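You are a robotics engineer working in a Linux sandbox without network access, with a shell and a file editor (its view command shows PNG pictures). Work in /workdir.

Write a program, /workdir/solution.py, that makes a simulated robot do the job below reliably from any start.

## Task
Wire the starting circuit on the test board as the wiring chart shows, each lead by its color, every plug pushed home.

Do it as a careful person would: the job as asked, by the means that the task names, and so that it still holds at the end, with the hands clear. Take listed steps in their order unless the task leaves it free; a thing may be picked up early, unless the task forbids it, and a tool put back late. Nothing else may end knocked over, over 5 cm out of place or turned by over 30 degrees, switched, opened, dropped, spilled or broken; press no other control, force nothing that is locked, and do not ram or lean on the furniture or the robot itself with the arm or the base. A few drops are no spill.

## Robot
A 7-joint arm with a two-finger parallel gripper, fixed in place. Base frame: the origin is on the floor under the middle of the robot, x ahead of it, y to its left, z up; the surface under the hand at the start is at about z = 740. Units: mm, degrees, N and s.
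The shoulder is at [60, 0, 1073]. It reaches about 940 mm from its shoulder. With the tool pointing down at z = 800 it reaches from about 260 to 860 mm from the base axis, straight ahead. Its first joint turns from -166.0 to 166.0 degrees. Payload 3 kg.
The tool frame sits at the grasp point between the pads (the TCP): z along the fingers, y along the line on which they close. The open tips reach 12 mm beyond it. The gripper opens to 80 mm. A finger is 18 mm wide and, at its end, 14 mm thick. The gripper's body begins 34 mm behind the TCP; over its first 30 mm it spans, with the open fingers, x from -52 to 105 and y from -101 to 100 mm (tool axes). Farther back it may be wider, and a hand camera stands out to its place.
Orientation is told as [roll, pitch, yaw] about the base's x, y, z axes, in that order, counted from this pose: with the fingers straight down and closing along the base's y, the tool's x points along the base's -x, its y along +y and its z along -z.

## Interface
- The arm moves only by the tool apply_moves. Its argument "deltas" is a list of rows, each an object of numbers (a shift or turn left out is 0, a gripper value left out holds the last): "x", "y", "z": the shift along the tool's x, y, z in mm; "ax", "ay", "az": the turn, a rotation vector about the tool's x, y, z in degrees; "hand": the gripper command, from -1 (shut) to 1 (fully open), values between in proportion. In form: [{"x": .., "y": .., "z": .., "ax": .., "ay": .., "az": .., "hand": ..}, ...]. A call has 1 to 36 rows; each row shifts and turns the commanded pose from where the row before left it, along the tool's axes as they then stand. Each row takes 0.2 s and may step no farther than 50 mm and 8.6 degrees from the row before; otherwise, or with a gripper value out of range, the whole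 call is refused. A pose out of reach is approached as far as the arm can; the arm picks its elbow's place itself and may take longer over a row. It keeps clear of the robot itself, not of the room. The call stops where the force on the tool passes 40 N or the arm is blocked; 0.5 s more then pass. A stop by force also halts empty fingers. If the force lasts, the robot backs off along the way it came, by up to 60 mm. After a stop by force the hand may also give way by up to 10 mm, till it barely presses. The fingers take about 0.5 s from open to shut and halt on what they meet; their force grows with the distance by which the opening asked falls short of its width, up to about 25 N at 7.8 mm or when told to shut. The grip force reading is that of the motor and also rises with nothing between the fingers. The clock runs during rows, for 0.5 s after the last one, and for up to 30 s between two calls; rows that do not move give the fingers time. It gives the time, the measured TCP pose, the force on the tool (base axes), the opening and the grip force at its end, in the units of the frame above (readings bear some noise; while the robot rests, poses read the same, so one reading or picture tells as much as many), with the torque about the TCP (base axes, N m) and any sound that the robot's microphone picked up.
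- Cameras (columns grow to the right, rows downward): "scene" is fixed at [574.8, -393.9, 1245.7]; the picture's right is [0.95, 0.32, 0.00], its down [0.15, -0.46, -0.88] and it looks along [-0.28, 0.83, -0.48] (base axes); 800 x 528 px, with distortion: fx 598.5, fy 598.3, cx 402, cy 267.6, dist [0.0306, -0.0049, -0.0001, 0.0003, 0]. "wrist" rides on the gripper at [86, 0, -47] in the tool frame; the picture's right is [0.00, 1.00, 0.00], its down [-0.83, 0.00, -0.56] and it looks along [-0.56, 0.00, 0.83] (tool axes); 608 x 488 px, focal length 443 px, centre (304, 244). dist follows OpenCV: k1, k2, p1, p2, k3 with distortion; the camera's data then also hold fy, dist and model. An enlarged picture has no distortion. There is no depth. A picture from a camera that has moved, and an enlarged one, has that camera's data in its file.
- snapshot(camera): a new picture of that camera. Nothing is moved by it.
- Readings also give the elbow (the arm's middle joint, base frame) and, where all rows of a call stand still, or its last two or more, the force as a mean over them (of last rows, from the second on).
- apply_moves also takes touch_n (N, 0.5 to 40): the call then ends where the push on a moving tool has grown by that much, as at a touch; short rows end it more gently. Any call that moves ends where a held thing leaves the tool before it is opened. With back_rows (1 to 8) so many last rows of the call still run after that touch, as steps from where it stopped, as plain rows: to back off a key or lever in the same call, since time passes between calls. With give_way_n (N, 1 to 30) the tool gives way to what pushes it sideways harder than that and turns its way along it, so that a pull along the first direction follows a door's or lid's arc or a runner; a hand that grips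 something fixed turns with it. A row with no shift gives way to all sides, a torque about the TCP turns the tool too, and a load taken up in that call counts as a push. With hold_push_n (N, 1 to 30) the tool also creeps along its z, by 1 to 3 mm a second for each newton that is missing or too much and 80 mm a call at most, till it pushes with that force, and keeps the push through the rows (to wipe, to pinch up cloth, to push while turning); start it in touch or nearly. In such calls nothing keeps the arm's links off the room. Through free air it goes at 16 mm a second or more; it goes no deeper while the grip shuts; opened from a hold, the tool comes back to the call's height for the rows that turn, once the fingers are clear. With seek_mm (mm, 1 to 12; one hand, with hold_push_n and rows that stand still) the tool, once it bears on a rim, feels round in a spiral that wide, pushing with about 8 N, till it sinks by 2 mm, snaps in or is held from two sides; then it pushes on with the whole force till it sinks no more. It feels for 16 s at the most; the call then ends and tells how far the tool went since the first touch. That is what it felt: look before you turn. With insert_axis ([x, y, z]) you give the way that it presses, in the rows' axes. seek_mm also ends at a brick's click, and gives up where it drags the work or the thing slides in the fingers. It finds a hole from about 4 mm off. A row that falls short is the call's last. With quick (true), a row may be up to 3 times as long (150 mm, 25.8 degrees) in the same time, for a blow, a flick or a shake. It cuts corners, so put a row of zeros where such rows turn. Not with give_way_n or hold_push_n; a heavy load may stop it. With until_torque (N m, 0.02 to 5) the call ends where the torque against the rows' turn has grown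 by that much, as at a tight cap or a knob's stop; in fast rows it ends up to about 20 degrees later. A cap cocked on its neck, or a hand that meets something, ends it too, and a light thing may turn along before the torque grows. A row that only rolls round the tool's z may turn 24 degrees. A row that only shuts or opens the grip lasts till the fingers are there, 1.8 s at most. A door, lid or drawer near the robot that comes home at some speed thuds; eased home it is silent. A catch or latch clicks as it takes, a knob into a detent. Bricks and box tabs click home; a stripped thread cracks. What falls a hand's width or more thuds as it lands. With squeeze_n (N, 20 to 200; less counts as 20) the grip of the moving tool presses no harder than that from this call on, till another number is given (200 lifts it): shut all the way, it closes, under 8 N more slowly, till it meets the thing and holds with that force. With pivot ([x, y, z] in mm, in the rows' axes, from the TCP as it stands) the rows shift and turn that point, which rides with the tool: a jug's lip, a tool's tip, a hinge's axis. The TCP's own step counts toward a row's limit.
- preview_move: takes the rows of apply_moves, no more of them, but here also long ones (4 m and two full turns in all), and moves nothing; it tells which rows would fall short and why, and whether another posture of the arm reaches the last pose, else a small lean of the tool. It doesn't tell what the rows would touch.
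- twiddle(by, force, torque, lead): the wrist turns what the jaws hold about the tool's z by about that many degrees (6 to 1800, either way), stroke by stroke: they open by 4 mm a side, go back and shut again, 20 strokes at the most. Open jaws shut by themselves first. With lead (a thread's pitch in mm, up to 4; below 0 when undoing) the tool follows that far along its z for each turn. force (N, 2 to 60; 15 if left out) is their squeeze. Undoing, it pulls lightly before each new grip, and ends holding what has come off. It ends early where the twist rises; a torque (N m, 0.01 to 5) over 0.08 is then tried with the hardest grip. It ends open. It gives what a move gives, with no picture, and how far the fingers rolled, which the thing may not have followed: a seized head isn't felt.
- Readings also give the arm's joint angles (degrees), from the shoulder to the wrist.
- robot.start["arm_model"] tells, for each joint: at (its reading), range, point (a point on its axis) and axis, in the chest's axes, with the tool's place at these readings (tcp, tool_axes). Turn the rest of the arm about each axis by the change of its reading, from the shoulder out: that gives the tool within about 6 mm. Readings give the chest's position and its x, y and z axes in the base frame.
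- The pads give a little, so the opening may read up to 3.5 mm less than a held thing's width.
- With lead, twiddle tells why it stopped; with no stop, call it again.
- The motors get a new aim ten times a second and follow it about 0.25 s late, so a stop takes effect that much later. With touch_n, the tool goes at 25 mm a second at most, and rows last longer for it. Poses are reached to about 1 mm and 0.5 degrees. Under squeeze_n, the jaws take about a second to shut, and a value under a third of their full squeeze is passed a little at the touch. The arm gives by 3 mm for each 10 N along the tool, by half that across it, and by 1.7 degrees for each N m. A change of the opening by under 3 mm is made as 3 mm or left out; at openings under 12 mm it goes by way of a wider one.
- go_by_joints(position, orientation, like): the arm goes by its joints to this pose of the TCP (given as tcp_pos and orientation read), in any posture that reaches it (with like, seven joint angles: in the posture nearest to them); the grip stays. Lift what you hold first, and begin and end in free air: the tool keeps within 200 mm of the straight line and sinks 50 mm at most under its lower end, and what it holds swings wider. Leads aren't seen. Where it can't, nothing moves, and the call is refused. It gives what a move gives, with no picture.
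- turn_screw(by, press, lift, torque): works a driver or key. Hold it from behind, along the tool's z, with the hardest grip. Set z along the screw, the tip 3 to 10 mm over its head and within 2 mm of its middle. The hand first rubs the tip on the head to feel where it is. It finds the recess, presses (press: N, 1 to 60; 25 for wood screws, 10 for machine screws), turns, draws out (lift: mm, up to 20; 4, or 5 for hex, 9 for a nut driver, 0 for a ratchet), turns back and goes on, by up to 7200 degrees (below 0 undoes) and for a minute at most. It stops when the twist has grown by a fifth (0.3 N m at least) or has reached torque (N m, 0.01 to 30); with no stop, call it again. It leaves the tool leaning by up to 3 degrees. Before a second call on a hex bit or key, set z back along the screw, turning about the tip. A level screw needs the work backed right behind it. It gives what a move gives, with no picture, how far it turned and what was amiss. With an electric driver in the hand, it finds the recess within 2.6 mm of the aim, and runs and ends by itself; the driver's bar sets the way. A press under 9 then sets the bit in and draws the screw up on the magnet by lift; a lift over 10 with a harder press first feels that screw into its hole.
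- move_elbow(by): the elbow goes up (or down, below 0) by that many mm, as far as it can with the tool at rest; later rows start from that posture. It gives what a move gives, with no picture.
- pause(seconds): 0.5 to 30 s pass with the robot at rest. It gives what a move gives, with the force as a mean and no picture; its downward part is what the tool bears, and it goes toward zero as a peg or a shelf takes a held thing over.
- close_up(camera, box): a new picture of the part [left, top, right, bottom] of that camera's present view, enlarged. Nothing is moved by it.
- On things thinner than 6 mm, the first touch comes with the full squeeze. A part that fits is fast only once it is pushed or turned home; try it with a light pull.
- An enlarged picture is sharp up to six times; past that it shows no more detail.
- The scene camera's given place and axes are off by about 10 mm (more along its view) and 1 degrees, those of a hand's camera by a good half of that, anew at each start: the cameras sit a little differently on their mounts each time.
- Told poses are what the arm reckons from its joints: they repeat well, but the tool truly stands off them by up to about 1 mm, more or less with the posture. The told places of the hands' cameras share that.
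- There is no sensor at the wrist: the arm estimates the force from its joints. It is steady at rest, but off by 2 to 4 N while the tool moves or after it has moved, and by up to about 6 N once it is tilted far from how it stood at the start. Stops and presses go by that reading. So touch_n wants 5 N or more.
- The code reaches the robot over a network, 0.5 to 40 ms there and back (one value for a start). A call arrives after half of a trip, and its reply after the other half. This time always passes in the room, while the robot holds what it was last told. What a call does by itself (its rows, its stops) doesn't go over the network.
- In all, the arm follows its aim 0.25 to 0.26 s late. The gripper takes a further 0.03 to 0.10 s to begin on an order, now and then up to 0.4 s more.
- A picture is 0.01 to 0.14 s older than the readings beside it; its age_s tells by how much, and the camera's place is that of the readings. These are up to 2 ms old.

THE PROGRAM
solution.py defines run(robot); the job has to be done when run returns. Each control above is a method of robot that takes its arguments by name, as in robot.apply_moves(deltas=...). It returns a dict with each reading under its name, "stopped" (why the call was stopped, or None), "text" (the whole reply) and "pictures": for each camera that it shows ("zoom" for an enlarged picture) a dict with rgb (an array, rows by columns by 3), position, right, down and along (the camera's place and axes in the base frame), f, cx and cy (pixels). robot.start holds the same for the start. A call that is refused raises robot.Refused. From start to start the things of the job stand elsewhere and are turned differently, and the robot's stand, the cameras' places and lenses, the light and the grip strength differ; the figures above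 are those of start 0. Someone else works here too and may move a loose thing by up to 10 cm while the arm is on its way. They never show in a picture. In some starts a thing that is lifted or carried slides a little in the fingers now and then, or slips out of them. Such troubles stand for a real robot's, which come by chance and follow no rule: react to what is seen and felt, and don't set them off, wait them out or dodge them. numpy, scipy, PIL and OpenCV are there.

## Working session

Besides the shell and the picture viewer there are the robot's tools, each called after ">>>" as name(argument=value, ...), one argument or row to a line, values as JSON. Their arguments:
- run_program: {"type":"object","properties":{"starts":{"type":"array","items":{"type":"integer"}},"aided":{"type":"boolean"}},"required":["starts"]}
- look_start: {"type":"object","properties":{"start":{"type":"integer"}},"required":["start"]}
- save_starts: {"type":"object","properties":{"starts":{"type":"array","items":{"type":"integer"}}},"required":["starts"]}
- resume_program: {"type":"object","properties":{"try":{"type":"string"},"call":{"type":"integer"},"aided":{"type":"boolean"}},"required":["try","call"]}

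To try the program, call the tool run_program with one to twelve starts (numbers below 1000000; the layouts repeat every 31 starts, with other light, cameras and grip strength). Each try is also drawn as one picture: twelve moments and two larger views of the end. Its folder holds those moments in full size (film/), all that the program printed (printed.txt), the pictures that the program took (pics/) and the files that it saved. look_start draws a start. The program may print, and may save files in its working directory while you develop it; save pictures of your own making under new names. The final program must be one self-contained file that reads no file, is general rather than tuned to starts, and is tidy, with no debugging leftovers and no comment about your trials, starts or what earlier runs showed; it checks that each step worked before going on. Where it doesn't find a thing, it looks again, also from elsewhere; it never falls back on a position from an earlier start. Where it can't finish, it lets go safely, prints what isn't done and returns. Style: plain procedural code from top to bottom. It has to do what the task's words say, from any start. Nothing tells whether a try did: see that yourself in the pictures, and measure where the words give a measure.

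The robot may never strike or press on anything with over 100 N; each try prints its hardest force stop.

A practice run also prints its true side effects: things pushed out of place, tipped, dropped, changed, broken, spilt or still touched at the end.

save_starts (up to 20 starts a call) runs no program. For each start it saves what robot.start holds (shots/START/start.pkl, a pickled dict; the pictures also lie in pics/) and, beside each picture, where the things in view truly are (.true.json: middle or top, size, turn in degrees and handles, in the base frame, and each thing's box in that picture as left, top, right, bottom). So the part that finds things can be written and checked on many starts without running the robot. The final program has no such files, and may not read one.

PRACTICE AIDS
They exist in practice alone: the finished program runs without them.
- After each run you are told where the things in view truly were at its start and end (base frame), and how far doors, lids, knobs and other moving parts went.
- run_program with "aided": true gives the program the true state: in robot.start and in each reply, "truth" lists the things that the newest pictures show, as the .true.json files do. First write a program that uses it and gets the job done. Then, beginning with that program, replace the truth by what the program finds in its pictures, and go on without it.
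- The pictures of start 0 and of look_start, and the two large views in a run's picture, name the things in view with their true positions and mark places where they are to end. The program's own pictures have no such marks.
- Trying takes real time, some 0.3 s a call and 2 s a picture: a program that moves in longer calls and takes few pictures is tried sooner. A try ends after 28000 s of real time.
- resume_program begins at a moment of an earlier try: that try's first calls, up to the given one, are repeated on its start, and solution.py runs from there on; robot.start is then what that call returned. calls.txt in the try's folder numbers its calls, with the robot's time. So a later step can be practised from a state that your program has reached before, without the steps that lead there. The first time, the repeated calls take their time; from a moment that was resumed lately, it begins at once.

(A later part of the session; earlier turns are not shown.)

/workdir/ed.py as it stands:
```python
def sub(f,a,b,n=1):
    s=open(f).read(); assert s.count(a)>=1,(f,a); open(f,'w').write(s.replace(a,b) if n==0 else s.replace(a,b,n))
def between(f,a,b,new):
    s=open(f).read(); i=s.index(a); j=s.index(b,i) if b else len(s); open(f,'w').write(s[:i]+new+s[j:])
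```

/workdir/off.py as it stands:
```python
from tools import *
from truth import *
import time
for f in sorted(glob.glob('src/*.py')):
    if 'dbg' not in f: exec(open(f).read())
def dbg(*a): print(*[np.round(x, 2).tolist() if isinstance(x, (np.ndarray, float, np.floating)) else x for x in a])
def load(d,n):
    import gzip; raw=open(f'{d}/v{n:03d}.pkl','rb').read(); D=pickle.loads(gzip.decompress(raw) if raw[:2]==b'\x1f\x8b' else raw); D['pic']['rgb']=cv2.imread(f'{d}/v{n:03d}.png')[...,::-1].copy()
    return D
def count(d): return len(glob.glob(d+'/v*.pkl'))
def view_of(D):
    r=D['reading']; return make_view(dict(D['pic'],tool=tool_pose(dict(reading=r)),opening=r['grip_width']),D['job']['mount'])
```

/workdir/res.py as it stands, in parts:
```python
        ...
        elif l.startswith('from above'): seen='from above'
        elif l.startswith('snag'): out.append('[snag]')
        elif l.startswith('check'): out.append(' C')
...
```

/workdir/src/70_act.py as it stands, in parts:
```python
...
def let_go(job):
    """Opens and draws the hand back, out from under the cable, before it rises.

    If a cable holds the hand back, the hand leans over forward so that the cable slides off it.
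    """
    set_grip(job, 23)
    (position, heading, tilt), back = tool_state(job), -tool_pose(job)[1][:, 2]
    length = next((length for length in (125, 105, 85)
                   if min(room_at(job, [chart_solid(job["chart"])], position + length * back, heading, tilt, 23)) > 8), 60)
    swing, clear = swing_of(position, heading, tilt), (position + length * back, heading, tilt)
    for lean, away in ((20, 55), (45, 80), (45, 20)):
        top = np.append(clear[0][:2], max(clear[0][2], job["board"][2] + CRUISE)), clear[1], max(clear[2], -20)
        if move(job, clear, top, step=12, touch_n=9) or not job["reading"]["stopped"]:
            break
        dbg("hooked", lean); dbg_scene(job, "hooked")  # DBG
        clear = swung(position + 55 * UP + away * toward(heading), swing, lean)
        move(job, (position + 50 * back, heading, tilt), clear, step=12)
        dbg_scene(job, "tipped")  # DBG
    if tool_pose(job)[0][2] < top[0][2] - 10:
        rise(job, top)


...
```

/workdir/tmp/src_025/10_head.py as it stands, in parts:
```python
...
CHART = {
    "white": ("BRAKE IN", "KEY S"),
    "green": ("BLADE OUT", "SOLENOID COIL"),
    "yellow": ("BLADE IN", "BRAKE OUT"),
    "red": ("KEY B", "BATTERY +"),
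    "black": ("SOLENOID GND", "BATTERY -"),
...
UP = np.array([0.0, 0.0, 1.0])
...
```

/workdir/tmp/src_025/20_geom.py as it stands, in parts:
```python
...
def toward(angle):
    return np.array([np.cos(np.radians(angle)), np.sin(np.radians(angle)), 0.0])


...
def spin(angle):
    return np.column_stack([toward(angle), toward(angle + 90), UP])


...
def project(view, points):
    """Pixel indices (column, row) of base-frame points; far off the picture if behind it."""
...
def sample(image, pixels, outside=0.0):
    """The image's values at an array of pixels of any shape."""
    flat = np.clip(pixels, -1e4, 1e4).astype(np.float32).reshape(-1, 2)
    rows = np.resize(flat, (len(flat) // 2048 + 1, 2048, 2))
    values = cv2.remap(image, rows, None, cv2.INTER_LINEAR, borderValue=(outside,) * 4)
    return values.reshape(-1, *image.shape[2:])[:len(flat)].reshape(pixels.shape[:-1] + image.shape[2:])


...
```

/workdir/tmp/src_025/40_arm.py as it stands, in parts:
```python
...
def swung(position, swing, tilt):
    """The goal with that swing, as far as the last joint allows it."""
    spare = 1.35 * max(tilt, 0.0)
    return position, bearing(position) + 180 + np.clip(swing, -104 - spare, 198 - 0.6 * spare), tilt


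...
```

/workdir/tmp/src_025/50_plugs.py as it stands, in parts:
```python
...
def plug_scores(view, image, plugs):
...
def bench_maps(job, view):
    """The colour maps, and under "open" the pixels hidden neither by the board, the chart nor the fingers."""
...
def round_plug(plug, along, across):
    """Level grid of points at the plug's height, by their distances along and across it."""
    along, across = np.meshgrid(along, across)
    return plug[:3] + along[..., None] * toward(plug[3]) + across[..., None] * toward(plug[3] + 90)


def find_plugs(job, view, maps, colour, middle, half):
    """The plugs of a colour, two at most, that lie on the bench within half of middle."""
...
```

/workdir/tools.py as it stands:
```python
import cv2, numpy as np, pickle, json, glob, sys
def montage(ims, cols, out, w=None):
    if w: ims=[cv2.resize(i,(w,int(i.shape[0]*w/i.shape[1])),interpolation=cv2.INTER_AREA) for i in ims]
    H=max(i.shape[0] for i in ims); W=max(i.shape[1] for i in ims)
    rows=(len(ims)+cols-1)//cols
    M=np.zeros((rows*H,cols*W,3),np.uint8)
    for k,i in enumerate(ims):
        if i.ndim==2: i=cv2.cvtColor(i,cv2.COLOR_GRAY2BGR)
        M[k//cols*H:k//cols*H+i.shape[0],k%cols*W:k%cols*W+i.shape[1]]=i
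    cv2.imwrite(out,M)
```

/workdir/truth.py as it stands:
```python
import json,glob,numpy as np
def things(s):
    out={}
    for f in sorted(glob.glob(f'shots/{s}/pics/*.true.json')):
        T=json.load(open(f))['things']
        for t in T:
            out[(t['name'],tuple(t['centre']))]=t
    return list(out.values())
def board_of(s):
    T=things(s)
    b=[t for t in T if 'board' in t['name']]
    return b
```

View /workdir/tmp/m1.png

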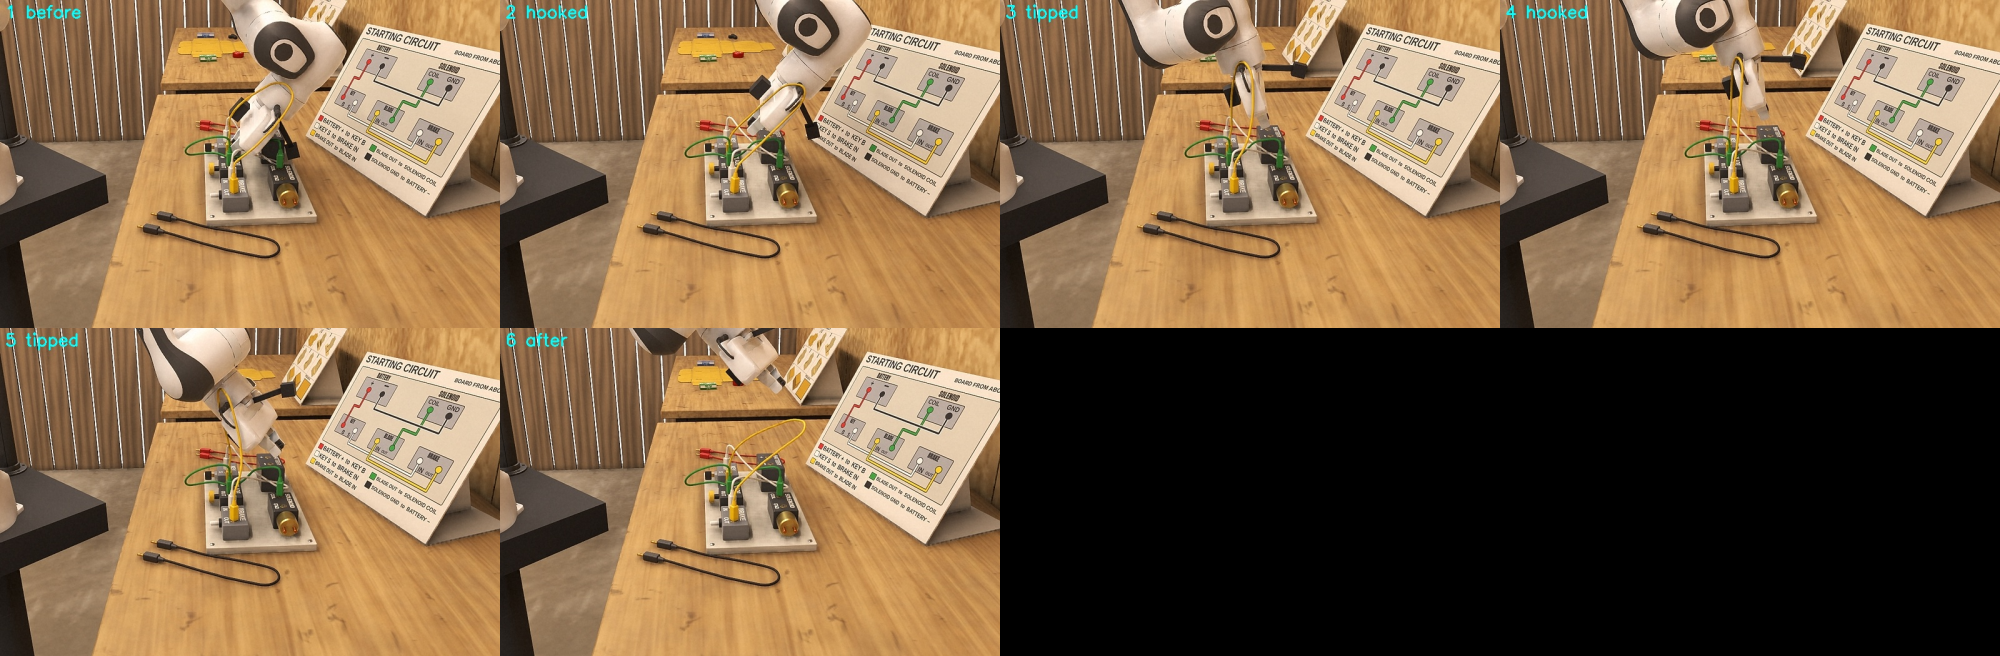

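```bash
cd /workdir && python - <<'E'
from ed import *
sub('src/70_act.py','for lean, away in ((20, 55), (45, 80), (45, 20)):','for away, aside in ((80, 0), (60, 50), (60, -50), (20, 0)):')
sub('src/70_act.py','dbg("hooked", lean)','dbg("hooked", away, aside)')
sub('src/70_act.py','clear = swung(position + 55 * UP + away * toward(heading), swing, lean)','clear = swung(position + spin(heading) @ [away, aside, 60], swing, 45)')
sub('res.py',"        elif l.startswith('snag')","        elif l.startswith('hooked'): out.append('[hook]')\n        elif l.startswith('snag')")
E
cat > t_false.py <<'E'
from off import *
import multiprocessing as mp
def dbg(*a): pass
def one(a):
    d,n=a; D=load(d,n)
    if 'chart' not in D['job'] or D['pic']['f']>500: return []
    job=dict(D['job']); view=view_of(D)
    if view['eye'][2]<1100: return []
    maps=bench_maps(job,view); out=[]
    middle = view["eye"] + view["axes"][:, 2] * (job["board"][2] - view["eye"][2]) / view["axes"][2, 2]
    for c in CHART:
        for p in find_plugs(job,view,maps,c,middle,360):
            s=plug_scores(view,maps[c],p[None])[0]
            ahead=sample(maps[c],project(view,round_plug(p,np.arange(17,27),[-3.5,3.5]))).mean()
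            wide=sample(maps[c],project(view,round_plug(p,np.arange(-9,10),[-4.5,4.5]))).mean()
            px=project(view,p[:3]).round().astype(int); im=cv2.copyMakeBorder(view['rgb'][...,::-1],50,50,50,50,0)[px[1]+10:px[1]+90,px[0]+10:px[0]+90]
            out.append((d,n,c,s,ahead,wide,im))
    return out
jobs=[(d,n) for d in glob.glob('runs/025_start*')+glob.glob('runs/021_start*') for n in range(9,min(count(d),240))]
with mp.Pool(8) as P: R=[x for o in P.map(one,jobs) for x in o]
pickle.dump(R,open('tmp/false.pkl','wb')); print(len(R))
E
nproc; time python t_false.py
```

```text
2
   plug green 0.99 [-422.48, -163.34, 6.0] -123.77
   plug green 0.99 [-386.48, -188.69, 6.0] -124.08
   plug yellow 0.96 [-206.66, -154.48, 6.0] -73.27
   plug yellow 0.95 [-164.59, -139.99, 6.0] -74.52
   plug red 0.98 [-303.25, -88.47, 6.0] -118.14
   plug red 0.97 [-341.51, -68.37, 6.0] -121.58
   plug white 0.99 [295.23, -18.26, 6.0] -95.71
   plug white 0.99 [339.12, -22.88, 6.0] -96.02
   plug black 0.92 [137.84, -161.92, 6.0] -117.52
   plug black 0.92 [177.6, -181.09, 6.0] -117.52
   plug white 0.94 [297.4, -19.92, 6.0] -93.21
   plug yellow 0.96 [-165.82, -138.57, 6.0] -76.39
   plug yellow 0.96 [-207.74, -152.95, 6.0] -74.52
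   plug red 0.94 [-302.46, -88.13, 6.0] -117.83
   plug black 0.91 [180.55, -181.62, 6.0] -113.02
   plug black 0.9 [140.78, -162.05, 6.0] -113.02
   plug white 0.99 [295.21, -18.98, 6.0] -96.02
   plug white 0.98 [339.24, -23.47, 6.0] -95.71
   plug black 0.92 [137.93, -162.17, 6.0] -117.21
   plug black 0.92 [177.57, -181.47, 6.0] -117.21
   plug white 0.97 [322.03, 53.51, 6.0] 9.79
   plug black 0.93 [138.07, -161.94, 6.0] -117.52
   plug black 0.92 [177.83, -180.99, 6.0] -117.52
   plug white 0.9 [316.9, 45.99, 6.0] 47.36
   plug black 0.92 [137.8, -162.1, 6.0] -117.52
   plug black 0.92 [177.64, -181.21, 6.0] -117.08
   plug green 0.99 [-386.42, -188.63, 6.0] -124.08
   plug green 0.98 [-422.76, -163.48, 6.0] -124.08
   plug yellow 0.96 [-206.7, -153.8, 6.0] -72.96
   plug yellow 0.95 [-164.62, -139.84, 6.0] -74.83
   plug red 0.98 [-303.41, -88.68, 6.0] -117.83
   plug red 0.97 [-341.64, -68.44, 6.0] -121.27
   plug green 0.98 [312.78, -30.17, 6.0] 7.61
   plug black 0.92 [177.59, -180.66, 6.0] -117.08
   plug black 0.92 [137.76, -161.68, 6.0] -117.52
   plug yellow 0.96 [-207.16, -153.81, 6.0] -72.96
   plug yellow 0.95 [-165.15, -139.78, 6.0] -74.83
   plug red 0.97 [-303.82, -89.47, 6.0] -120.96
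   plug red 0.97 [-341.71, -90.14, 6.0] -109.58
   plug yellow 0.98 [253.15, -120.47, 6.0] -172.08
   plug yellow 0.94 [599.23, -45.31, 6.0] 16.48
   plug black 0.93 [177.75, -180.86, 6.0] -117.08
   plug black 0.92 [139.37, -162.03, 6.0] -124.71
   plug yellow 0.91 [359.49, 81.06, 6.0] 8.23
   plug black 0.93 [177.89, -181.15, 6.0] -117.08
   plug black 0.92 [139.79, -161.75, 6.0] -125.02
   plug black 0.95 [294.29, -41.7, 6.0] 87.62
   plug black 0.94 [293.25, -41.06, 6.0] 87.62
   plug black 0.94 [287.46, -38.54, 6.0] 84.49
   plug black 0.94 [243.44, -28.61, 6.0] 93.56
   plug black 0.94 [283.24, 27.77, 6.0] 110.68
   plug black 0.94 [282.22, 29.88, 6.0] 112.24
   plug black 0.93 [281.6, 29.9, 6.0] 110.99
   plug black 0.94 [280.02, 30.92, 6.0] 110.37
   plug black 0.93 [279.21, 32.54, 6.0] 111.62
   plug black 0.94 [230.99, -9.5, 6.0] 88.56
   plug black 0.94 [282.98, 13.6, 6.0] 95.43
   plug black 0.93 [277.06, 17.25, 6.0] 102.12
   plug black 0.93 [276.68, 20.75, 6.0] 103.68
   plug black 0.93 [276.22, 20.58, 6.0] 104.62
   plug black 0.94 [274.83, 22.25, 6.0] 107.43
   plug green 0.99 [-369.45, -6.7, 6.0] -119.82
   plug green 0.98 [-407.76, 14.78, 6.0] -119.51
   plug yellow 0.97 [-235.92, -94.71, 6.0] -114.51
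   plug yellow 0.97 [-276.05, -75.98, 6.0] -114.51
   plug red 0.96 [-225.55, -175.83, 6.0] -107.51
   plug red 0.95 [-183.85, -189.55, 6.0] -108.13
   plug white 0.98 [379.78, -131.85, 6.0] -100.01
   plug white 0.98 [336.19, -125.05, 6.0] -100.01
   plug red 0.77 [651.65, 133.56, 6.0] 87.12
   plug black 0.97 [220.24, -132.19, 6.0] -97.38
   plug black 0.97 [176.43, -128.28, 6.0] -97.69
   plug yellow 0.92 [-236.16, -94.61, 6.0] -116.38
   plug yellow 0.91 [-275.01, -76.44, 6.0] -114.19
   plug red 0.93 [-183.47, -189.35, 6.0] -109.07
   plug red 0.93 [-224.95, -175.54, 6.0] -108.44
   plug black 0.95 [177.89, -128.07, 6.0] -93.32
   plug black 0.95 [221.75, -132.13, 6.0] -92.38
   plug white 0.98 [379.57, -132.19, 6.0] -100.01
   plug white 0.98 [336.43, -124.55, 6.0] -99.38
   plug red 0.77 [650.76, 133.15, 6.0] -94.26
   plug black 0.97 [220.58, -132.39, 6.0] -97.07
   plug black 0.96 [176.68, -127.65, 6.0] -97.07
   plug white 0.98 [340.95, 46.66, 6.0] 8.43
   plug red 0.77 [652.11, 133.09, 6.0] -92.69
   plug black 0.97 [220.23, -131.97, 6.0] -97.07
   plug black 0.97 [176.08, -128.12, 6.0] -97.38
   plug green 0.99 [-369.62, -6.95, 6.0] -120.13
   plug green 0.98 [-407.6, 14.87, 6.0] -119.51
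   plug yellow 0.97 [-275.96, -75.97, 6.0] -114.19
   plug yellow 0.97 [-236.08, -94.84, 6.0] -114.19
   plug red 0.96 [-225.62, -175.85, 6.0] -107.19
   plug red 0.94 [-183.92, -189.58, 6.0] -108.13
   plug green 0.99 [295.34, -21.08, 6.0] -0.44
   plug red 0.77 [651.72, 135.16, 6.0] 87.31
   plug black 0.97 [220.4, -131.85, 6.0] -97.07
   plug black 0.97 [176.44, -128.07, 6.0] -97.38
   plug green 0.99 [292.13, -15.17, 6.0] -11.19
   plug red 0.77 [652.03, 135.16, 6.0] 88.24
   plug black 0.97 [176.62, -128.07, 6.0] -97.07
   plug black 0.96 [220.39, -132.63, 6.0] -96.76
   plug yellow 0.97 [-276.0, -76.12, 6.0] -114.51
   plug yellow 0.96 [-236.16, -94.88, 6.0] -114.82
   plug red 0.96 [-225.66, -176.0, 6.0] -107.51
   plug red 0.94 [-183.97, -189.86, 6.0] -108.13
   plug green 0.97 [279.18, -196.01, 6.0] -25.38
   plug red 0.78 [651.73, 132.76, 6.0] -97.69
   plug black 0.87 [175.94, -128.53, 6.0] -98.63
   plug black 0.76 [219.61, -133.05, 6.0] -98.32
   plug green 0.98 [314.35, -109.82, 6.0] -47.82
   plug black 0.97 [176.46, -128.1, 6.0] -96.76
   plug black 0.96 [220.12, -132.63, 6.0] -96.76
   plug yellow 0.97 [-275.85, -76.11, 6.0] -114.51
   plug yellow 0.96 [-235.92, -95.03, 6.0] -114.19
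   plug red 0.96 [-225.45, -175.93, 6.0] -107.51
   plug red 0.94 [-183.82, -189.72, 6.0] -108.13
   plug yellow 0.97 [-276.32, -76.25, 6.0] -114.82
   plug yellow 0.96 [-316.88, -46.81, 6.0] -139.76
   plug red 0.96 [-225.68, -175.82, 6.0] -107.51
   plug red 0.95 [-183.98, -189.42, 6.0] -108.13
   plug yellow 0.92 [398.63, 49.19, 6.0] 8.74
   plug red 0.71 [650.39, 134.64, 6.0] 88.24
   plug black 0.97 [176.2, -128.24, 6.0] -97.07
   plug black 0.96 [219.99, -132.24, 6.0] -97.38
   plug black 0.96 [174.16, -162.1, 6.0] -115.44
   plug black 0.95 [130.45, -150.39, 6.0] -114.5
   plug black 0.94 [131.36, -151.13, 6.0] -109.81
   plug black 0.94 [174.6, -162.1, 6.0] -113.56
   plug white 0.83 [78.44, -233.72, 6.0] -179.31
   plug white 0.8 [107.72, -233.78, 6.0] -1.5
   plug green 0.75 [89.2, -140.84, 6.0] 115.38
   plug yellow 0.79 [181.97, -34.65, 6.0] -91.75
   plug yellow 0.71 [81.62, -120.16, 6.0] -10.56
   plug black 0.96 [173.34, -161.73, 6.0] -113.25
   plug black 0.96 [129.91, -149.92, 6.0] -111.69
   plug green 0.99 [-399.29, -118.66, 6.0] -97.25
   plug green 0.98 [-442.95, -113.95, 6.0] -96.62
   plug yellow 0.97 [-212.11, -31.14, 6.0] -112.06
   plug yellow 0.95 [-253.28, -14.5, 6.0] -112.37
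   plug red 0.97 [-262.91, -175.97, 6.0] -102.56
   plug red 0.95 [-220.18, -185.65, 6.0] -103.19
   plug white 0.98 [369.49, -24.18, 6.0] -77.94
   plug white 0.98 [326.99, -29.32, 6.0] -81.69
   plug black 0.96 [236.58, 3.92, 6.0] -97.25
   plug black 0.95 [270.04, 11.45, 6.0] -102.87
   plug yellow 0.91 [-254.09, -13.82, 6.0] -114.56
   plug yellow 0.91 [-212.91, -31.58, 6.0] -112.69
   plug red 0.92 [-219.68, -184.78, 6.0] -103.81
   plug red 0.92 [-262.03, -174.82, 6.0] -101.94
   plug white 0.98 [326.71, -29.36, 6.0] -81.69
   plug white 0.98 [369.36, -24.53, 6.0] -78.25
   plug black 0.95 [236.42, 4.42, 6.0] -97.25
   plug black 0.95 [269.67, 9.82, 6.0] -102.56
   plug white 0.99 [321.87, -104.93, 6.0] -1.87
   plug black 0.95 [269.9, 10.7, 6.0] -102.56
   plug black 0.95 [236.25, 3.63, 6.0] -97.87
   plug green 0.99 [-398.97, -118.18, 6.0] -97.25
   plug green 0.99 [-442.57, -113.64, 6.0] -96.62
   plug yellow 0.96 [-252.93, -14.07, 6.0] -112.69
   plug yellow 0.96 [-212.22, -31.35, 6.0] -112.06
   plug red 0.97 [-262.59, -175.69, 6.0] -102.25
   plug red 0.96 [-219.98, -185.42, 6.0] -103.19
   plug green 0.99 [259.38, -125.48, 6.0] -29.31
   plug black 0.95 [236.14, 3.19, 6.0] -97.87
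   plug black 0.95 [269.57, 9.82, 6.0] -102.25
   plug green 0.99 [250.17, -114.27, 6.0] -46.31
   plug black 0.96 [269.82, 10.72, 6.0] -103.19
   plug black 0.95 [236.57, 4.0, 6.0] -97.25
   plug yellow 0.97 [-212.54, -32.19, 6.0]   plug black 0.91 [306.46, -18.23, 6.0] 57.79
   plug black 0.9 [297.94, -13.28, 6.0] 78.04
   plug black 0.9 [293.91, -11.28, 6.0] 69.16
   plug black 0.89 [303.34, -6.07, 6.0] 95.35
   plug black 0.91 [299.06, -2.17, 6.0] 89.1
   plug black 0.9 [290.16, 2.36, 6.0] 93.48
   plug black 0.9 [283.6, 5.09, 6.0] 91.6
   plug black 0.91 [275.24, 8.0, 6.0] 91.6
   plug black 0.88 [263.37, 27.16, 6.0] 101.1
   plug black 0.89 [306.98, 12.02, 6.0] -119.9
   plug black 0.88 [305.54, 12.43, 6.0] -125.34
   plug black 0.89 [304.63, 13.44, 6.0] -125.34
   plug black 0.89 [303.41, 13.66, 6.0] -126.9
   plug black 0.89 [303.79, 13.79, 6.0] -125.65
   plug black 0.9 [303.34, 14.45, 6.0] -126.9
   plug black 0.89 [302.55, 14.13, 6.0] -126.59
   plug black 0.95 [221.32, 5.17, 6.0] 95.87
   plug black 0.93 [282.45, 45.18, 6.0] 94.49
   plug black 0.94 [280.46, 46.88, 6.0] 96.49
   plug black 0.93 [280.51, 47.51, 6.0] 97.43
   plug black 0.93 [274.27, 49.7, 6.0] 105.56
   plug black 0.94 [272.63, 52.31, 6.0] 108.18
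   plug green 0.99 [-351.57, -184.07, 6.0] -64.53
   plug green 0.99 [-311.91, -165.35, 6.0] -64.84
   plug yellow 0.95 [-222.69, -3.98, 6.0] -98.53
   plug yellow 0.95 [-266.39, 2.24, 6.0] -98.21
   plug red 0.96 [-254.57, -164.39, 6.0] -91.65
   plug red 0.95 [-210.74, -166.77, 6.0] -92.59
   plug white 0.99 [400.26, -81.24, 6.0] -96.65
   plug white 0.99 [356.57, -76.08, 6.0] -96.03
   plug black 0.9 [222.48, -133.7, 6.0] -62.65
   plug black 0.89 [260.68, -111.91, 6.0] -62.84
   plug yellow 0.94 [-266.31, 2.71, 6.0] -99.9
   plug yellow 0.93 [-222.9, -3.53, 6.0] -99.59
   plug red 0.93 [-210.35, -165.73, 6.0] -93.84
   plug red 0.92 [-253.71, -163.41, 6.0] -92.59
   plug black 0.92 [223.87, -133.89, 6.0] -57.84
   plug black 0.91 [262.14, -112.35, 6.0] -57.84
   plug white 0.99 [356.7, -75.96, 6.0] -96.34
   plug white 0.98 [400.35, -80.97, 6.0] -96.96
   plug black 0.91 [260.99, -112.3, 6.0] -63.28
   plug black 0.9 [222.31, -133.05, 6.0] -62.84
   plug white 0.97 [335.13, 55.31, 6.0] 11.04
   plug black 0.91 [222.11, -133.39, 6.0] -63.28
   plug black 0.89 [260.86, -112.58, 6.0] -62.84
   plug green 0.99 [-351.37, -184.24, 6.0] -64.21
   plug green 0.99 [-311.82, -164.88, 6.0] -64.53
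   plug yellow 0.95 [-266.06, 2.63, 6.0] -97.9
   plug yellow 0.95 [-222.47, -3.91, 6.0] -98.53
   plug red 0.96 [-254.32, -164.64, 6.0] -92.28
   plug red 0.95 [-210.53, -166.83, 6.0] -92.9
   plug red 0.8 [-224.99, -73.66, 6.0] -34.46
   plug red 0.78 [-242.47, -82.62, 6.0] -47.71
   plug red 0.73 [-280.93, -33.69, 6.0] 123.41
   plug red 0.97 [-292.6, -99.75, 6.0] -66.4
   plug red 0.96 [-292.68, 251.93, 6.0] 81.04
   plug red 0.94 [-295.51, -92.78, 6.0] -65.46
   plug green 0.99 [-366.89, -43.95, 6.0] -80.72
   plug green 0.99 [-323.53, -36.9, 6.0] -81.03
   plug yellow 0.96 [-194.44, -139.71, 6.0] -71.53
   plug yellow 0.94 [-152.63, -126.88, 6.0] -70.6
   plug red 0.98 [-297.12, -106.63, 6.0] -85.1
   plug red 0.97 [-341.0, -110.1, 6.0] -84.78
   plug white 0.99 [345.51, -63.39, 6.0] -117.35
   plug white 0.99 [384.3, -84.12, 6.0] -117.66
   plug black 0.93 [88.39, -173.17, 6.0] -90.72
   plug black 0.93 [131.75, -171.82, 6.0] -91.35
   plug yellow 0.95 [-152.93, -126.93, 6.0] -72.16
   plug yellow 0.95 [-194.95, -139.68, 6.0] -73.1
   plug red 0.92 [-296.5, -106.93, 6.0] -85.72
   plug black 0.93 [133.47, -170.67, 6.0] -86.66
   plug black 0.92 [89.32, -172.82, 6.0] -86.97
   plug white 0.99 [384.81, -83.07, 6.0] -117.35
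   plug white 0.99 [345.49, -62.87, 6.0] -117.35
   plug black 0.94 [131.95, -171.45, 6.0] -90.72
   plug black 0.93 [88.37, -172.25, 6.0] -90.41
   plug white 0.98 [470.68, -106.01, 6.0] -22.28
   plug white 0.98 [224.14, 99.59, 6.0] 117.34
   plug black 0.94 [88.77, -172.58, 6.0] -90.1
   plug black 0.93 [132.16, -171.35, 6.0] -91.03
   plug white 0.98 [334.03, 28.04, 6.0] 3.72
   plug black 0.93 [132.27, -171.53, 6.0] -91.35
   plug black 0.93 [88.52, -172.62, 6.0] -91.66
   plug green 0.99 [-366.88, -44.16, 6.0] -80.72
   plug green 0.99 [-323.62, -37.1, 6.0] -80.91
   plug yellow 0.96 [-194.56, -139.78, 6.0] -71.53
   plug yellow 0.94 [-152.56, -127.02, 6.0] -70.28
   plug red 0.97 [-297.11, -106.84, 6.0] -85.1
   plug red 0.97 [-340.99, -110.3, 6.0] -84.78
   plug green 0.98 [-523.01, -177.01, 6.0] -118.6
   plug green 0.93 [-410.7, 106.43, 6.0] 52.03
   plug yellow 0.96 [-194.51, -139.79, 6.0] -72.16
   plug yellow 0.94 [-152.17, -127.09, 6.0] -70.28
   plug red 0.97 [-341.07, -110.58, 6.0] -81.97
   plug red 0.97 [-297.08, -106.63, 6.0] -84.78
   plug green 0.99 [297.52, -68.02, 6.0] -9.97
   plug black 0.94 [132.42, -171.22, 6.0] -91.03
   plug black 0.92 [88.57, -172.68, 6.0] -91.35
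   plug yellow 0.96 [-194.41, -140.19, 6.0] -71.53
   plug yellow 0.94 [-152.59, -126.85, 6.0] -70.28
   plug red 0.97 [-297.29, -106.85, 6.0] -84.47
   plug red 0.97 [-341.31, -110.19, 6.0] -81.97
   plug yellow 0.95 [548.81, -54.8, 6.0] -3.6
   plug yellow 0.94 [222.43, 17.7, 6.0] 162.53
   plug black 0.94 [88.33, -172.87, 6.0] -90.72
   plug black 0.94 [132.1, -171.47, 6.0] -90.1
   plug yellow 0.92 [345.46, 71.94, 6.0] 11.53
   plug black 0.94 [88.62, -172.93, 6.0] -91.35
   plug black 0.93 [132.11, -171.58, 6.0] -90.41
   plug red 0.97 [-297.24, -106.83, 6.0] -85.1
   plug red 0.97 [-341.22, -110.15, 6.0] -81.97
   plug red 0.97 [-384.89, -110.87, 6.0] 175.47
   plug black 0.94 [132.34, -171.51, 6.0] -91.35
   plug black 0.93 [88.15, -172.87, 6.0] -91.03
   plug black 0.93 [221.21, -124.83, 6.0] -102.1
   plug black 0.91 [502.55, 5.31, 6.0] 41.9
   plug black 0.92 [221.57, -78.1, 6.0] -104.28
   plug black 0.92 [498.53, -38.06, 6.0] 18.53
   plug white 0.99 [299.99, -74.19, 6.0] -98.81
   plug white 0.99 [388.51, -6.45, 6.0] -97.88
   plug black 0.94 [208.93, 24.95, 6.0] -99.13
   plug black 0.94 [252.41, 18.22, 6.0] -99.75
   plug white 0.99 [331.95, -47.42, 6.0] -18.56
   plug black 0.93 [252.33, 18.34, 6.0] -100.69
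   plug black 0.93 [208.52, 25.41, 6.0] -101.63
   plug green 0.98 [-432.93, -159.95, 6.0] -70.44
   plug green 0.98 [-391.51, -145.48, 6.0] -71.06
   plug yellow 0.95 [-224.86, -95.07, 6.0] -69.38
   plug yellow 0.95 [-266.18, -110.05, 6.0] -69.19
   plug red 0.97 [-329.16, 1.04, 6.0] -65.31
   plug red 0.97 [-288.24, 20.42, 6.0] -68.75
   plug green 0.99 [297.31, -104.08, 6.0] -163.5
   plug green 0.98 [516.75, -55.95, 6.0] 1.87
   plug black 0.94 [208.71, 25.35, 6.0] -101.0
   plug black 0.94 [252.44, 17.85, 6.0] -100.06
   plug green 0.99 [292.53, -75.7, 6.0] -6.56
   plug black 0.93 [252.14, 17.99, 6.0] -100.06
   plug black 0.93 [208.27, 24.83, 6.0] -101.0
   plug yellow 0.96 [-224.87, -95.32, 6.0] -69.81
   plug yellow 0.95 [-266.03, -110.17, 6.0] -69.06
   plug red 0.97 [-328.94, 0.57, 6.0] -65.0
   plug red 0.97 [-288.27, 20.32, 6.0] -68.88
< truncated lines 312-890 >
...91.36, -154.28, 6.0] -119.11
   plug red 0.98 [-327.81, -128.24, 6.0] -110.04
   plug red 0.97 [-291.15, -140.71, 6.0] -97.73
   plug green 0.93 [-313.63, -13.93, 6.0] -94.92
   plug green 0.89 [-463.35, 136.44, 6.0] 104.39
   plug yellow 0.97 [-229.01, -132.03, 6.0] -118.48
   plug yellow 0.97 [-191.27, -154.51, 6.0] -119.42
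   plug red 0.98 [-327.63, -128.12, 6.0] -110.36
   plug red 0.97 [-291.09, -141.01, 6.0] -97.73
   plug green 0.94 [-313.45, -14.24, 6.0] -94.92
   plug green 0.88 [-462.95, 135.36, 6.0] 103.77
   plug yellow 0.97 [-229.26, -132.36, 6.0] -118.79
   plug yellow 0.96 [-191.14, -154.25, 6.0] -119.42
   plug red 0.98 [-327.69, -128.33, 6.0] -110.36
   plug red 0.97 [-291.12, -140.9, 6.0] -97.73
   plug green 0.95 [-313.63, -14.12, 6.0] -95.42
   plug green 0.88 [-462.6, 135.97, 6.0] 101.89
   plug yellow 0.97 [-229.66, -132.49, 6.0] -118.79
   plug yellow 0.96 [-191.55, -154.32, 6.0] -119.11
   plug red 0.98 [-327.91, -128.49, 6.0] -110.04
   plug red 0.97 [-291.34, -140.94, 6.0] -97.73
   plug green 0.98 [-374.43, 14.61, 6.0] -118.79
   plug green 0.95 [-458.74, 139.18, 6.0] 125.27
   plug yellow 0.97 [-229.39, -131.98, 6.0] -118.79
   plug yellow 0.96 [-191.65, -154.46, 6.0] -119.42
   plug red 0.98 [-331.34, -118.82, 6.0] -82.17
   plug red 0.98 [-293.32, -125.21, 6.0] -83.11
   plug green 0.97 [-402.64, 15.06, 6.0] -121.73
   plug green 0.94 [-458.57, 138.7, 6.0] 125.58
   plug yellow 0.97 [-229.31, -132.67, 6.0] -118.79
   plug yellow 0.96 [-191.19, -154.47, 6.0] -119.11
   plug red 0.98 [-331.84, -117.93, 6.0] -75.92
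   plug red 0.97 [-295.28, -117.9, 6.0] -75.61
   plug green 0.98 [-402.38, 14.36, 6.0] -121.73
   plug green 0.94 [-458.68, 138.85, 6.0] 125.89
   plug yellow 0.97 [-229.04, -132.42, 6.0] -118.79
   plug yellow 0.96 [-190.83, -154.05, 6.0] -119.11
   plug red 0.98 [-295.21, -118.14, 6.0] -75.61
   plug red 0.98 [-331.8, -118.0, 6.0] -76.23
   plug green 0.98 [304.25, -53.91, 6.0] 10.73
   plug black 0.93 [257.35, -127.71, 6.0] -120.34
   plug black 0.92 [295.41, -150.01, 6.0] -120.02
   plug green 0.98 [280.9, 91.09, 6.0] 46.1
   plug black 0.93 [296.08, -149.45, 6.0] -120.02
   plug black 0.92 [257.79, -127.48, 6.0] -118.96
   plug yellow 0.97 [-241.75, -56.71, 6.0] -119.59
   plug yellow 0.97 [-207.11, -79.29, 6.0] -105.09
   plug red 0.97 [-301.05, -118.04, 6.0] -119.9
   plug red 0.96 [-275.64, -128.24, 6.0] -104.15
   plug yellow 0.97 [-449.29, -168.82, 6.0] -125.34
   plug yellow 0.92 [-283.3, 77.08, 6.0] 13.98
   plug red 0.97 [-301.4, -117.92, 6.0] -116.77
   plug red 0.97 [-275.52, -132.92, 6.0] -119.9
   plug yellow 0.9 [289.84, 25.47, 6.0] 41.1
   plug black 0.92 [257.31, -127.85, 6.0] -118.96
   plug black 0.92 [295.67, -149.65, 6.0] -119.9
   plug yellow 0.94 [291.29, 84.49, 6.0] 54.66
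   plug black 0.93 [295.57, -149.88, 6.0] -119.9
   plug black 0.92 [257.31, -127.99, 6.0] -118.96
   plug yellow 0.93 [304.92, 112.73, 6.0] 60.1
   plug black 0.93 [295.72, -149.59, 6.0] -120.02
   plug black 0.92 [257.37, -127.77, 6.0] -118.65
   plug yellow 0.94 [332.18, 96.47, 6.0] 57.16
   plug black 0.93 [295.97, -149.83, 6.0] -120.02
   plug black 0.92 [257.7, -127.83, 6.0] -118.65
   plug yellow 0.97 [359.07, -90.66, 6.0] 4.79
   plug black 0.92 [257.47, -127.87, 6.0] -118.96
   plug black 0.92 [295.73, -149.88, 6.0] -119.9
   plug red 0.97 [-301.68, -118.06, 6.0] -117.4
   plug red 0.97 [-275.7, -133.15, 6.0] -119.9
   plug red 0.97 [-501.57, -78.83, 6.0] -176.77
   plug red 0.84 [-186.69, -38.03, 6.0] 50.6
   plug red 0.97 [-384.68, -129.24, 6.0] 155.48
   plug red 0.97 [-391.08, -119.04, 6.0] 156.41
   plug red 0.97 [-422.03, -120.9, 6.0] 151.29
   plug red 0.97 [-421.12, -90.82, 6.0] 145.98
   plug red 0.97 [-402.76, -32.03, 6.0] -178.34
   plug black 0.93 [295.96, -149.64, 6.0] -119.71
   plug black 0.93 [257.51, -127.91, 6.0] -119.27
   plug black 0.9 [345.15, -28.74, 6.0] 19.6
   plug black 0.91 [222.4, -133.64, 6.0] -61.59
   plug black 0.9 [261.04, -112.49, 6.0] -62.53
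   plug red 0.96 [-254.81, -164.99, 6.0] -91.96
   plug red 0.96 [-211.08, -167.12, 6.0] -93.21
   plug black 0.94 [262.65, -113.77, 6.0] -58.78
   plug black 0.86 [221.32, -130.68, 6.0] -57.21
   plug red 0.94 [-210.35, -165.78, 6.0] -93.84
   plug red 0.92 [-253.91, -164.07, 6.0] -92.9
   plug black 0.92 [223.67, -133.61, 6.0] -56.9
   plug black 0.91 [262.41, -112.53, 6.0] -57.84
   plug red 0.91 [-255.47, -165.03, 6.0] -93.53
   plug red 0.83 [775.89, 27.3, 6.0] 91.79
   plug red 0.82 [776.21, -120.46, 6.0] -91.34
   plug red 0.82 [776.26, -87.13, 6.0] -91.03
   plug red 0.81 [776.09, -137.12, 6.0] -91.15
   plug red 0.81 [776.23, -56.55, 6.0] -90.4
   plug red 0.8 [776.11, -26.66, 6.0] -91.65
   plug red 0.8 [776.52, -5.99, 6.0] 89.6
   plug black 0.91 [260.67, -112.05, 6.0] -64.21
   plug yellow 0.96 [531.04, -168.53, 6.0] -64.21
   plug yellow 0.92 [351.83, 76.11, 6.0] 146.47
   plug black 0.91 [222.0, -133.19, 6.0] -61.59
   plug black 0.9 [261.05, -112.51, 6.0] -62.53
   plug yellow 0.93 [400.22, 65.33, 6.0] 12.29
   plug black 0.91 [222.41, -133.45, 6.0] -61.28
   plug black 0.91 [260.96, -112.17, 6.0] -62.84
   plug black 0.91 [222.48, -133.81, 6.0] -61.28
   plug black 0.9 [260.85, -112.14, 6.0] -63.15
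   plug red 0.83 [776.4, 27.5, 6.0] 91.79
   plug red 0.82 [776.49, -137.24, 6.0] -90.53
   plug red 0.82 [776.71, -20.71, 6.0] 90.22
   plug red 0.82 [776.27, -91.89, 6.0] -91.65
   plug red 0.81 [776.48, -43.51, 6.0] 90.85
   plug red 0.79 [777.21, 112.87, 6.0] -90.09
   plug black 0.89 [260.67, -112.04, 6.0] -64.53
   plug red 0.88 [-347.67, 5.46, 6.0] 152.41
   plug red 0.86 [-329.86, 16.25, 6.0] 141.47
   plug red 0.82 [-279.6, -29.25, 6.0] 148.66
   plug red 0.8 [-232.69, -56.23, 6.0] -28.84
   plug red 0.84 [-358.1, 42.37, 6.0] 134.16
   plug red 0.82 [-267.13, -47.23, 6.0] -46.78
   plug red 0.87 [-284.94, -32.2, 6.0] -43.65
   plug red 0.84 [-341.58, 18.82, 6.0] 137.29
   plug red 0.82 [-225.01, -74.27, 6.0] -35.4
   plug red 0.8 [-242.36, -83.5, 6.0] -47.4
   plug red 0.79 [-367.94, 44.56, 6.0] -44.59
   plug red 0.78 [-242.55, -82.62, 6.0] -46.46
   plug red 0.73 [-284.33, -29.5, 6.0] 143.97
   plug red 0.78 [-242.55, -82.52, 6.0] -46.15
   plug red 0.86 [-286.36, -30.72, 6.0] -43.34
   plug red 0.85 [-338.28, 16.25, 6.0] 136.66
   plug red 0.79 [-367.36, 44.31, 6.0] -44.28
   plug red 0.86 [-284.56, -32.26, 6.0] -43.65
   plug red 0.84 [-337.14, 14.71, 6.0] 137.91
   plug red 0.82 [-225.16, -74.21, 6.0] -35.09
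   plug red 0.8 [-242.44, -83.37, 6.0] -47.4
   plug red 0.78 [-367.82, 44.62, 6.0] -44.28
   plug red 0.8 [-242.69, -82.58, 6.0] -46.15
   plug red 0.73 [-285.6, -28.52, 6.0] 144.29
   plug yellow 0.96 [-206.95, -154.32, 6.0] -73.35
   plug yellow 0.95 [-164.94, -139.94, 6.0] -74.6
   plug red 0.97 [-303.5, -89.18, 6.0] -120.41
   plug red 0.97 [-335.14, -90.37, 6.0] -106.85
   plug yellow 0.97 [-192.86, -213.31, 6.0] -43.91
   plug yellow 0.96 [-116.41, -152.0, 6.0] 6.9
   plug red 0.97 [-305.68, -89.59, 6.0] -111.22
   plug red 0.97 [-335.2, -89.98, 6.0] -106.85
   plug yellow 0.9 [403.16, 107.18, 6.0] -3.22
   plug black 0.93 [137.77, -162.71, 6.0] -117.29
   plug black 0.92 [177.42, -181.94, 6.0] -117.29
   plug red 0.97 [-335.11, -90.45, 6.0] -107.16
   plug red 0.97 [-305.66, -89.72, 6.0] -111.54
   plug red 0.97 [-419.56, -115.03, 6.0] -88.47
   plug red 0.83 [-415.54, -23.76, 6.0] -177.91
   plug red 0.89 [-381.66, -133.85, 6.0] -120.41
   plug black 0.93 [137.86, -162.53, 6.0] -117.29
   plug black 0.92 [177.6, -181.63, 6.0] -116.97
   plug black 0.92 [237.49, -138.64, 6.0] -102.66
   plug black 0.9 [196.81, -140.22, 6.0] -119.16
   plug black 0.91 [264.81, -153.36, 6.0] -124.16
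   plug black 0.9 [258.77, -107.76, 6.0] -159.85
   plug black 0.86 [338.22, 1.02, 6.0] -10.22
   plug yellow 0.71 [147.94, 105.11, 6.0] 100.36
   plug yellow 0.7 [75.41, 103.33, 6.0] 68.54
   plug black 0.92 [177.86, -180.91, 6.0] -116.89
   plug black 0.92 [139.58, -161.8, 6.0] -124.71
   plug red 0.81 [-297.22, -80.99, 6.0] -116.46
   plug red 0.97 [-341.38, -90.02, 6.0] -109.27
   plug red 0.97 [-303.59, -89.49, 6.0] -120.96
   plug red 0.75 [655.14, 300.14, 6.0] -115.21
   plug red 0.93 [-302.93, -89.17, 6.0] -120.96
   plug black 0.92 [180.27, -181.55, 6.0] -113.02
   plug black 0.91 [142.06, -162.62, 6.0] -120.64
   plug black 0.76 [-664.86, 285.43, 6.0] 128.86
   plug red 0.83 [774.22, 35.8, 6.0] 90.04
   plug red 0.82 [773.82, -89.44, 6.0] -91.52
   plug red 0.82 [774.03, -122.66, 6.0] 90.42
   plug red 0.82 [773.91, -135.55, 6.0] -91.21
   plug red 0.82 [773.98, -19.45, 6.0] 90.98
   plug red 0.81 [774.03, -70.48, 6.0] -90.58
   plug red 0.81 [774.03, -100.69, 6.0] -90.89
   plug red 0.93 [-302.65, -90.07, 6.0] -120.33
   plug red 0.93 [-340.5, -91.05, 6.0] -108.64
   plug yellow 0.92 [285.38, 118.06, 6.0] 18.67
   plug black 0.93 [139.14, -161.86, 6.0] -125.02
   plug black 0.92 [177.44, -181.03, 6.0] -116.89
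   plug red 0.97 [-303.57, -89.24, 6.0] -120.96
   plug red 0.97 [-341.26, -89.57, 6.0] -109.58
   plug red 0.97 [-239.39, -61.07, 6.0] -9.21
   plug red 0.95 [-521.27, -106.05, 6.0] -136.08
   plug red 0.96 [-381.37, -138.61, 6.0] 176.54
   plug black 0.92 [177.77, -180.26, 6.0] -117.21
   plug black 0.92 [139.29, -161.49, 6.0] -125.02
   plug black 0.92 [555.83, -66.12, 6.0] -6.58
   plug black 0.91 [222.86, -119.99, 6.0] -161.02
   plug black 0.88 [347.25, -2.92, 6.0] 13.54
   plug black 0.89 [301.61, -35.89, 6.0] -53.78
   plug green 0.98 [-421.06, -153.73, 6.0] -103.12
   plug green 0.98 [-463.87, -144.14, 6.0] -102.49
   plug yellow 0.95 [-165.51, -151.16, 6.0] -107.31
   plug yellow 0.94 [-123.62, -164.58, 6.0] -107.31
   plug red 0.97 [-341.81, -62.34, 6.0] -80.99
   plug red 0.96 [-298.49, -54.84, 6.0] -81.12
   plug white 0.99 [346.52, 6.37, 6.0] -94.99
   plug white 0.98 [390.46, 2.43, 6.0] -95.31
   plug black 0.92 [172.82, -135.84, 6.0] -97.81
   plug black 0.91 [216.64, -140.06, 6.0] -97.81
   plug yellow 0.97 [-124.44, -165.27, 6.0] -109.18
   plug yellow 0.95 [-165.94, -150.92, 6.0] -108.87
   plug red 0.92 [-298.13, -55.53, 6.0] -82.06
   plug black 0.89 [218.25, -138.75, 6.0] -92.81
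   plug black 0.89 [174.36, -134.2, 6.0] -92.37
   plug white 0.99 [346.4, 6.95, 6.0] -95.31
   plug white 0.98 [390.48, 2.72, 6.0] -95.93
   plug black 0.92 [172.91, -135.34, 6.0] -97.81
   plug black 0.91 [216.66, -139.77, 6.0] -98.12
   plug white 0.96 [331.34, 64.26, 6.0] 13.32
   plug black 0.92 [172.93, -135.05, 6.0] -98.12
   plug black 0.92 [216.74, -139.93, 6.0] -97.18
   plug green 0.98 [-402.13, 14.36, 6.0] -121.73
   plug green 0.94 [-458.51, 138.86, 6.0] 125.58
   plug yellow 0.97 [-229.25, -132.42, 6.0] -118.79
   plug yellow 0.96 [-191.23, -154.41, 6.0] -119.11
   plug red 0.98 [-295.22, -117.93, 6.0] -75.29
   plug red 0.98 [-331.91, -117.98, 6.0] -76.23
   plug green 0.98 [-402.05, 14.23, 6.0] -122.04
   plug green 0.94 [-458.91, 139.21, 6.0] 125.27
   plug yellow 0.97 [-236.35, -165.14, 6.0] -125.79
   plug yellow 0.97 [-196.15, -182.23, 6.0] -136.54
   plug red 0.98 [-332.11, -117.84, 6.0] -76.54
   plug red 0.98 [-295.36, -117.91, 6.0] -75.29
   plug yellow 0.97 [389.54, -151.82, 6.0] -25.42
   plug black 0.94 [230.38, -2.16, 6.0] -68.92
   plug black 0.94 [271.38, 14.25, 6.0] -67.98
   plug green 0.98 [-401.75, 14.35, 6.0] -122.04
   plug green 0.93 [-458.33, 138.84, 6.0] 125.27
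   plug red 0.98 [-295.14, -117.95, 6.0] -75.29
   plug red 0.97 [-331.89, -117.79, 6.0] -76.23
   plug green 0.98 [-395.11, 9.6, 6.0] -123.29
   plug green 0.95 [-458.13, 138.99, 6.0] 127.14
   plug red 0.98 [-331.54, -120.02, 6.0] -74.67
   plug red 0.98 [-283.32, -119.61, 6.0] -74.36
   plug green 0.99 [-253.86, -11.81, 6.0] -51.61
   plug green 0.88 [-459.44, 136.99, 6.0] 108.89
   plug red 0.97 [-377.43, -136.34, 6.0] 176.08
   plug black 0.94 [230.46, -2.21, 6.0] -68.61
   plug black 0.93 [271.46, 14.12, 6.0] -68.61
   plug black 0.94 [313.77, 45.1, 6.0] -43.98
   plug black 0.93 [271.62, 13.77, 6.0] -68.92
   plug black 0.93 [315.39, -48.56, 6.0] 8.39
   plug green 0.99 [-390.54, -165.18, 6.0] -121.96
   plug green 0.98 [-428.19, -142.31, 6.0] -121.96
   plug yellow 0.97 [-279.32, -133.29, 6.0] -92.83
   plug yellow 0.96 [-235.44, -135.17, 6.0] -92.96
   plug red 0.97 [-283.1, -13.52, 6.0] -92.52
   plug red 0.97 [-326.48, -12.99, 6.0] -91.58
   plug white 0.99 [350.75, -42.97, 6.0] -85.64
   plug white 0.99 [306.85, -46.02, 6.0] -85.02
   plug black 0.95 [142.67, -131.37, 6.0] -132.39
   plug black 0.93 [176.95, -156.3, 6.0] -128.52
   plug yellow 0.93 [-235.87, -135.33, 6.0] -94.52
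   plug yellow 0.92 [-279.3, -132.3, 6.0] -93.58
   plug red 0.98 [-283.1, -13.36, 6.0] -94.21
   plug black 0.95 [178.75, -156.31, 6.0] -125.39
   plug black 0.94 [144.77, -131.18, 6.0] -128.96
   plug white 0.99 [306.96, -46.45, 6.0] -85.02
   plug white 0.99 [350.97, -42.92, 6.0] -85.64
   plug black 0.94 [142.78, -131.4, 6.0] -132.39
   plug black 0.93 [177.06, -156.2, 6.0] -128.83
   plug white 0.97 [324.46, 59.33, 6.0] 11.29
   plug black 0.95 [142.38, -131.8, 6.0] -132.71
   plug black 0.94 [177.16, -156.26, 6.0] -127.89
   plug white 0.98 [327.94, 34.9, 6.0] -6.02
   plug black 0.94 [143.08, -131.28, 6.0] -132.71
   plug black 0.94 [177.66, -155.94, 6.0] -128.33
   plug green 0.98 [-427.65, -142.44, 6.0] -121.33
   plug green 0.98 [-390.24, -165.38, 6.0] -121.96
   plug yellow 0.97 [-278.93, -132.82, 6.0] -92.83
   plug yellow 0.96 [-235.11, -135.84, 6.0] -92.64
   plug red 0.98 [-282.6, -13.51, 6.0] -91.89
   plug red 0.97 [-325.82, -13.32, 6.0] -90.33
   plug green 0.99 [315.88, -11.64, 6.0] -99.83
   plug green 0.96 [348.49, 167.74, 6.0] 127.86
   plug black 0.95 [142.68, -132.21, 6.0] -129.27
   plug black 0.94 [176.98, -156.14, 6.0] -128.52
   plug green 0.98 [279.86, -12.5, 6.0] 4.11
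   plug black 0.96 [142.88, -132.22, 6.0] -128.64
   plug black 0.93 [177.07, -156.22, 6.0] -128.02
   plug yellow 0.96 [-279.08, -132.56, 6.0] -93.14
   plug yellow 0.96 [-235.15, -135.62, 6.0] -92.96
   plug red 0.98 [-282.64, -13.42, 6.0] -91.58
   plug red 0.97 [-325.97, -12.52, 6.0] -90.33
   plug yellow 0.92 [345.92, 58.99, 6.0] 12.54
   plug black 0.94 [143.09, -131.97, 6.0] -128.64
   plug black 0.93 [173.33, -161.74, 6.0] -123.21
 white 0.97 [324.28, 53.46, 6.0] 9.4
   plug black 0.92 [177.84, -181.71, 6.0] -116.97
   plug black 0.92 [138.01, -162.75, 6.0] -116.97
   plug green 0.99 [-386.67, -188.21, 6.0] -124.47
   plug green 0.98 [-422.62, -163.01, 6.0] -123.85
   plug yellow 0.96 [-206.63, -153.91, 6.0] -73.04
   plug yellow 0.95 [-164.76, -139.26, 6.0] -74.91
   plug red 0.97 [-303.3, -88.12, 6.0] -117.91
   plug red 0.97 [-341.69, -68.15, 6.0] -121.66
   plug green 0.99 [306.17, -17.22, 6.0] 12.84
   plug black 0.92 [177.12, -181.63, 6.0] -116.97
   plug black 0.92 [137.18, -162.73, 6.0] -117.6
   plug green 0.98 [306.46, -24.83, 6.0] 47.59
   plug black 0.92 [137.53, -162.25, 6.0] -117.29
   plug black 0.92 [177.4, -181.34, 6.0] -116.97
1194
real	1m7.636s
user	2m7.281s
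sys	0m4.661s
```

```bash
cd /workdir && sed -i 's/^def dbg(\*a): print/import os\ndef dbg(*a): os.environ.get("V") and print/' off.py && python - <<'E'
from tools import *
R=pickle.load(open('tmp/false.pkl','rb'))
L=[r for r in R if r[3]<0.9 or r[4]>0.2 or r[5]<0.8]
print(len(L)); L.sort(key=lambda r:-r[4])
ims=[]
for r in L[:150]:
    im=cv2.resize(r[6],(130,130)); cv2.putText(im,'%s %.2f'%(r[2][0],r[3]),(1,12),0,.42,(255,255,255),1); cv2.putText(im,'a%.2f w%.2f'%r[4:6],(1,126),0,.42,(255,255,0),1); ims.append(im)
montage(ims,15,'tmp/m1.png',w=130)
E
```

```text
180
```

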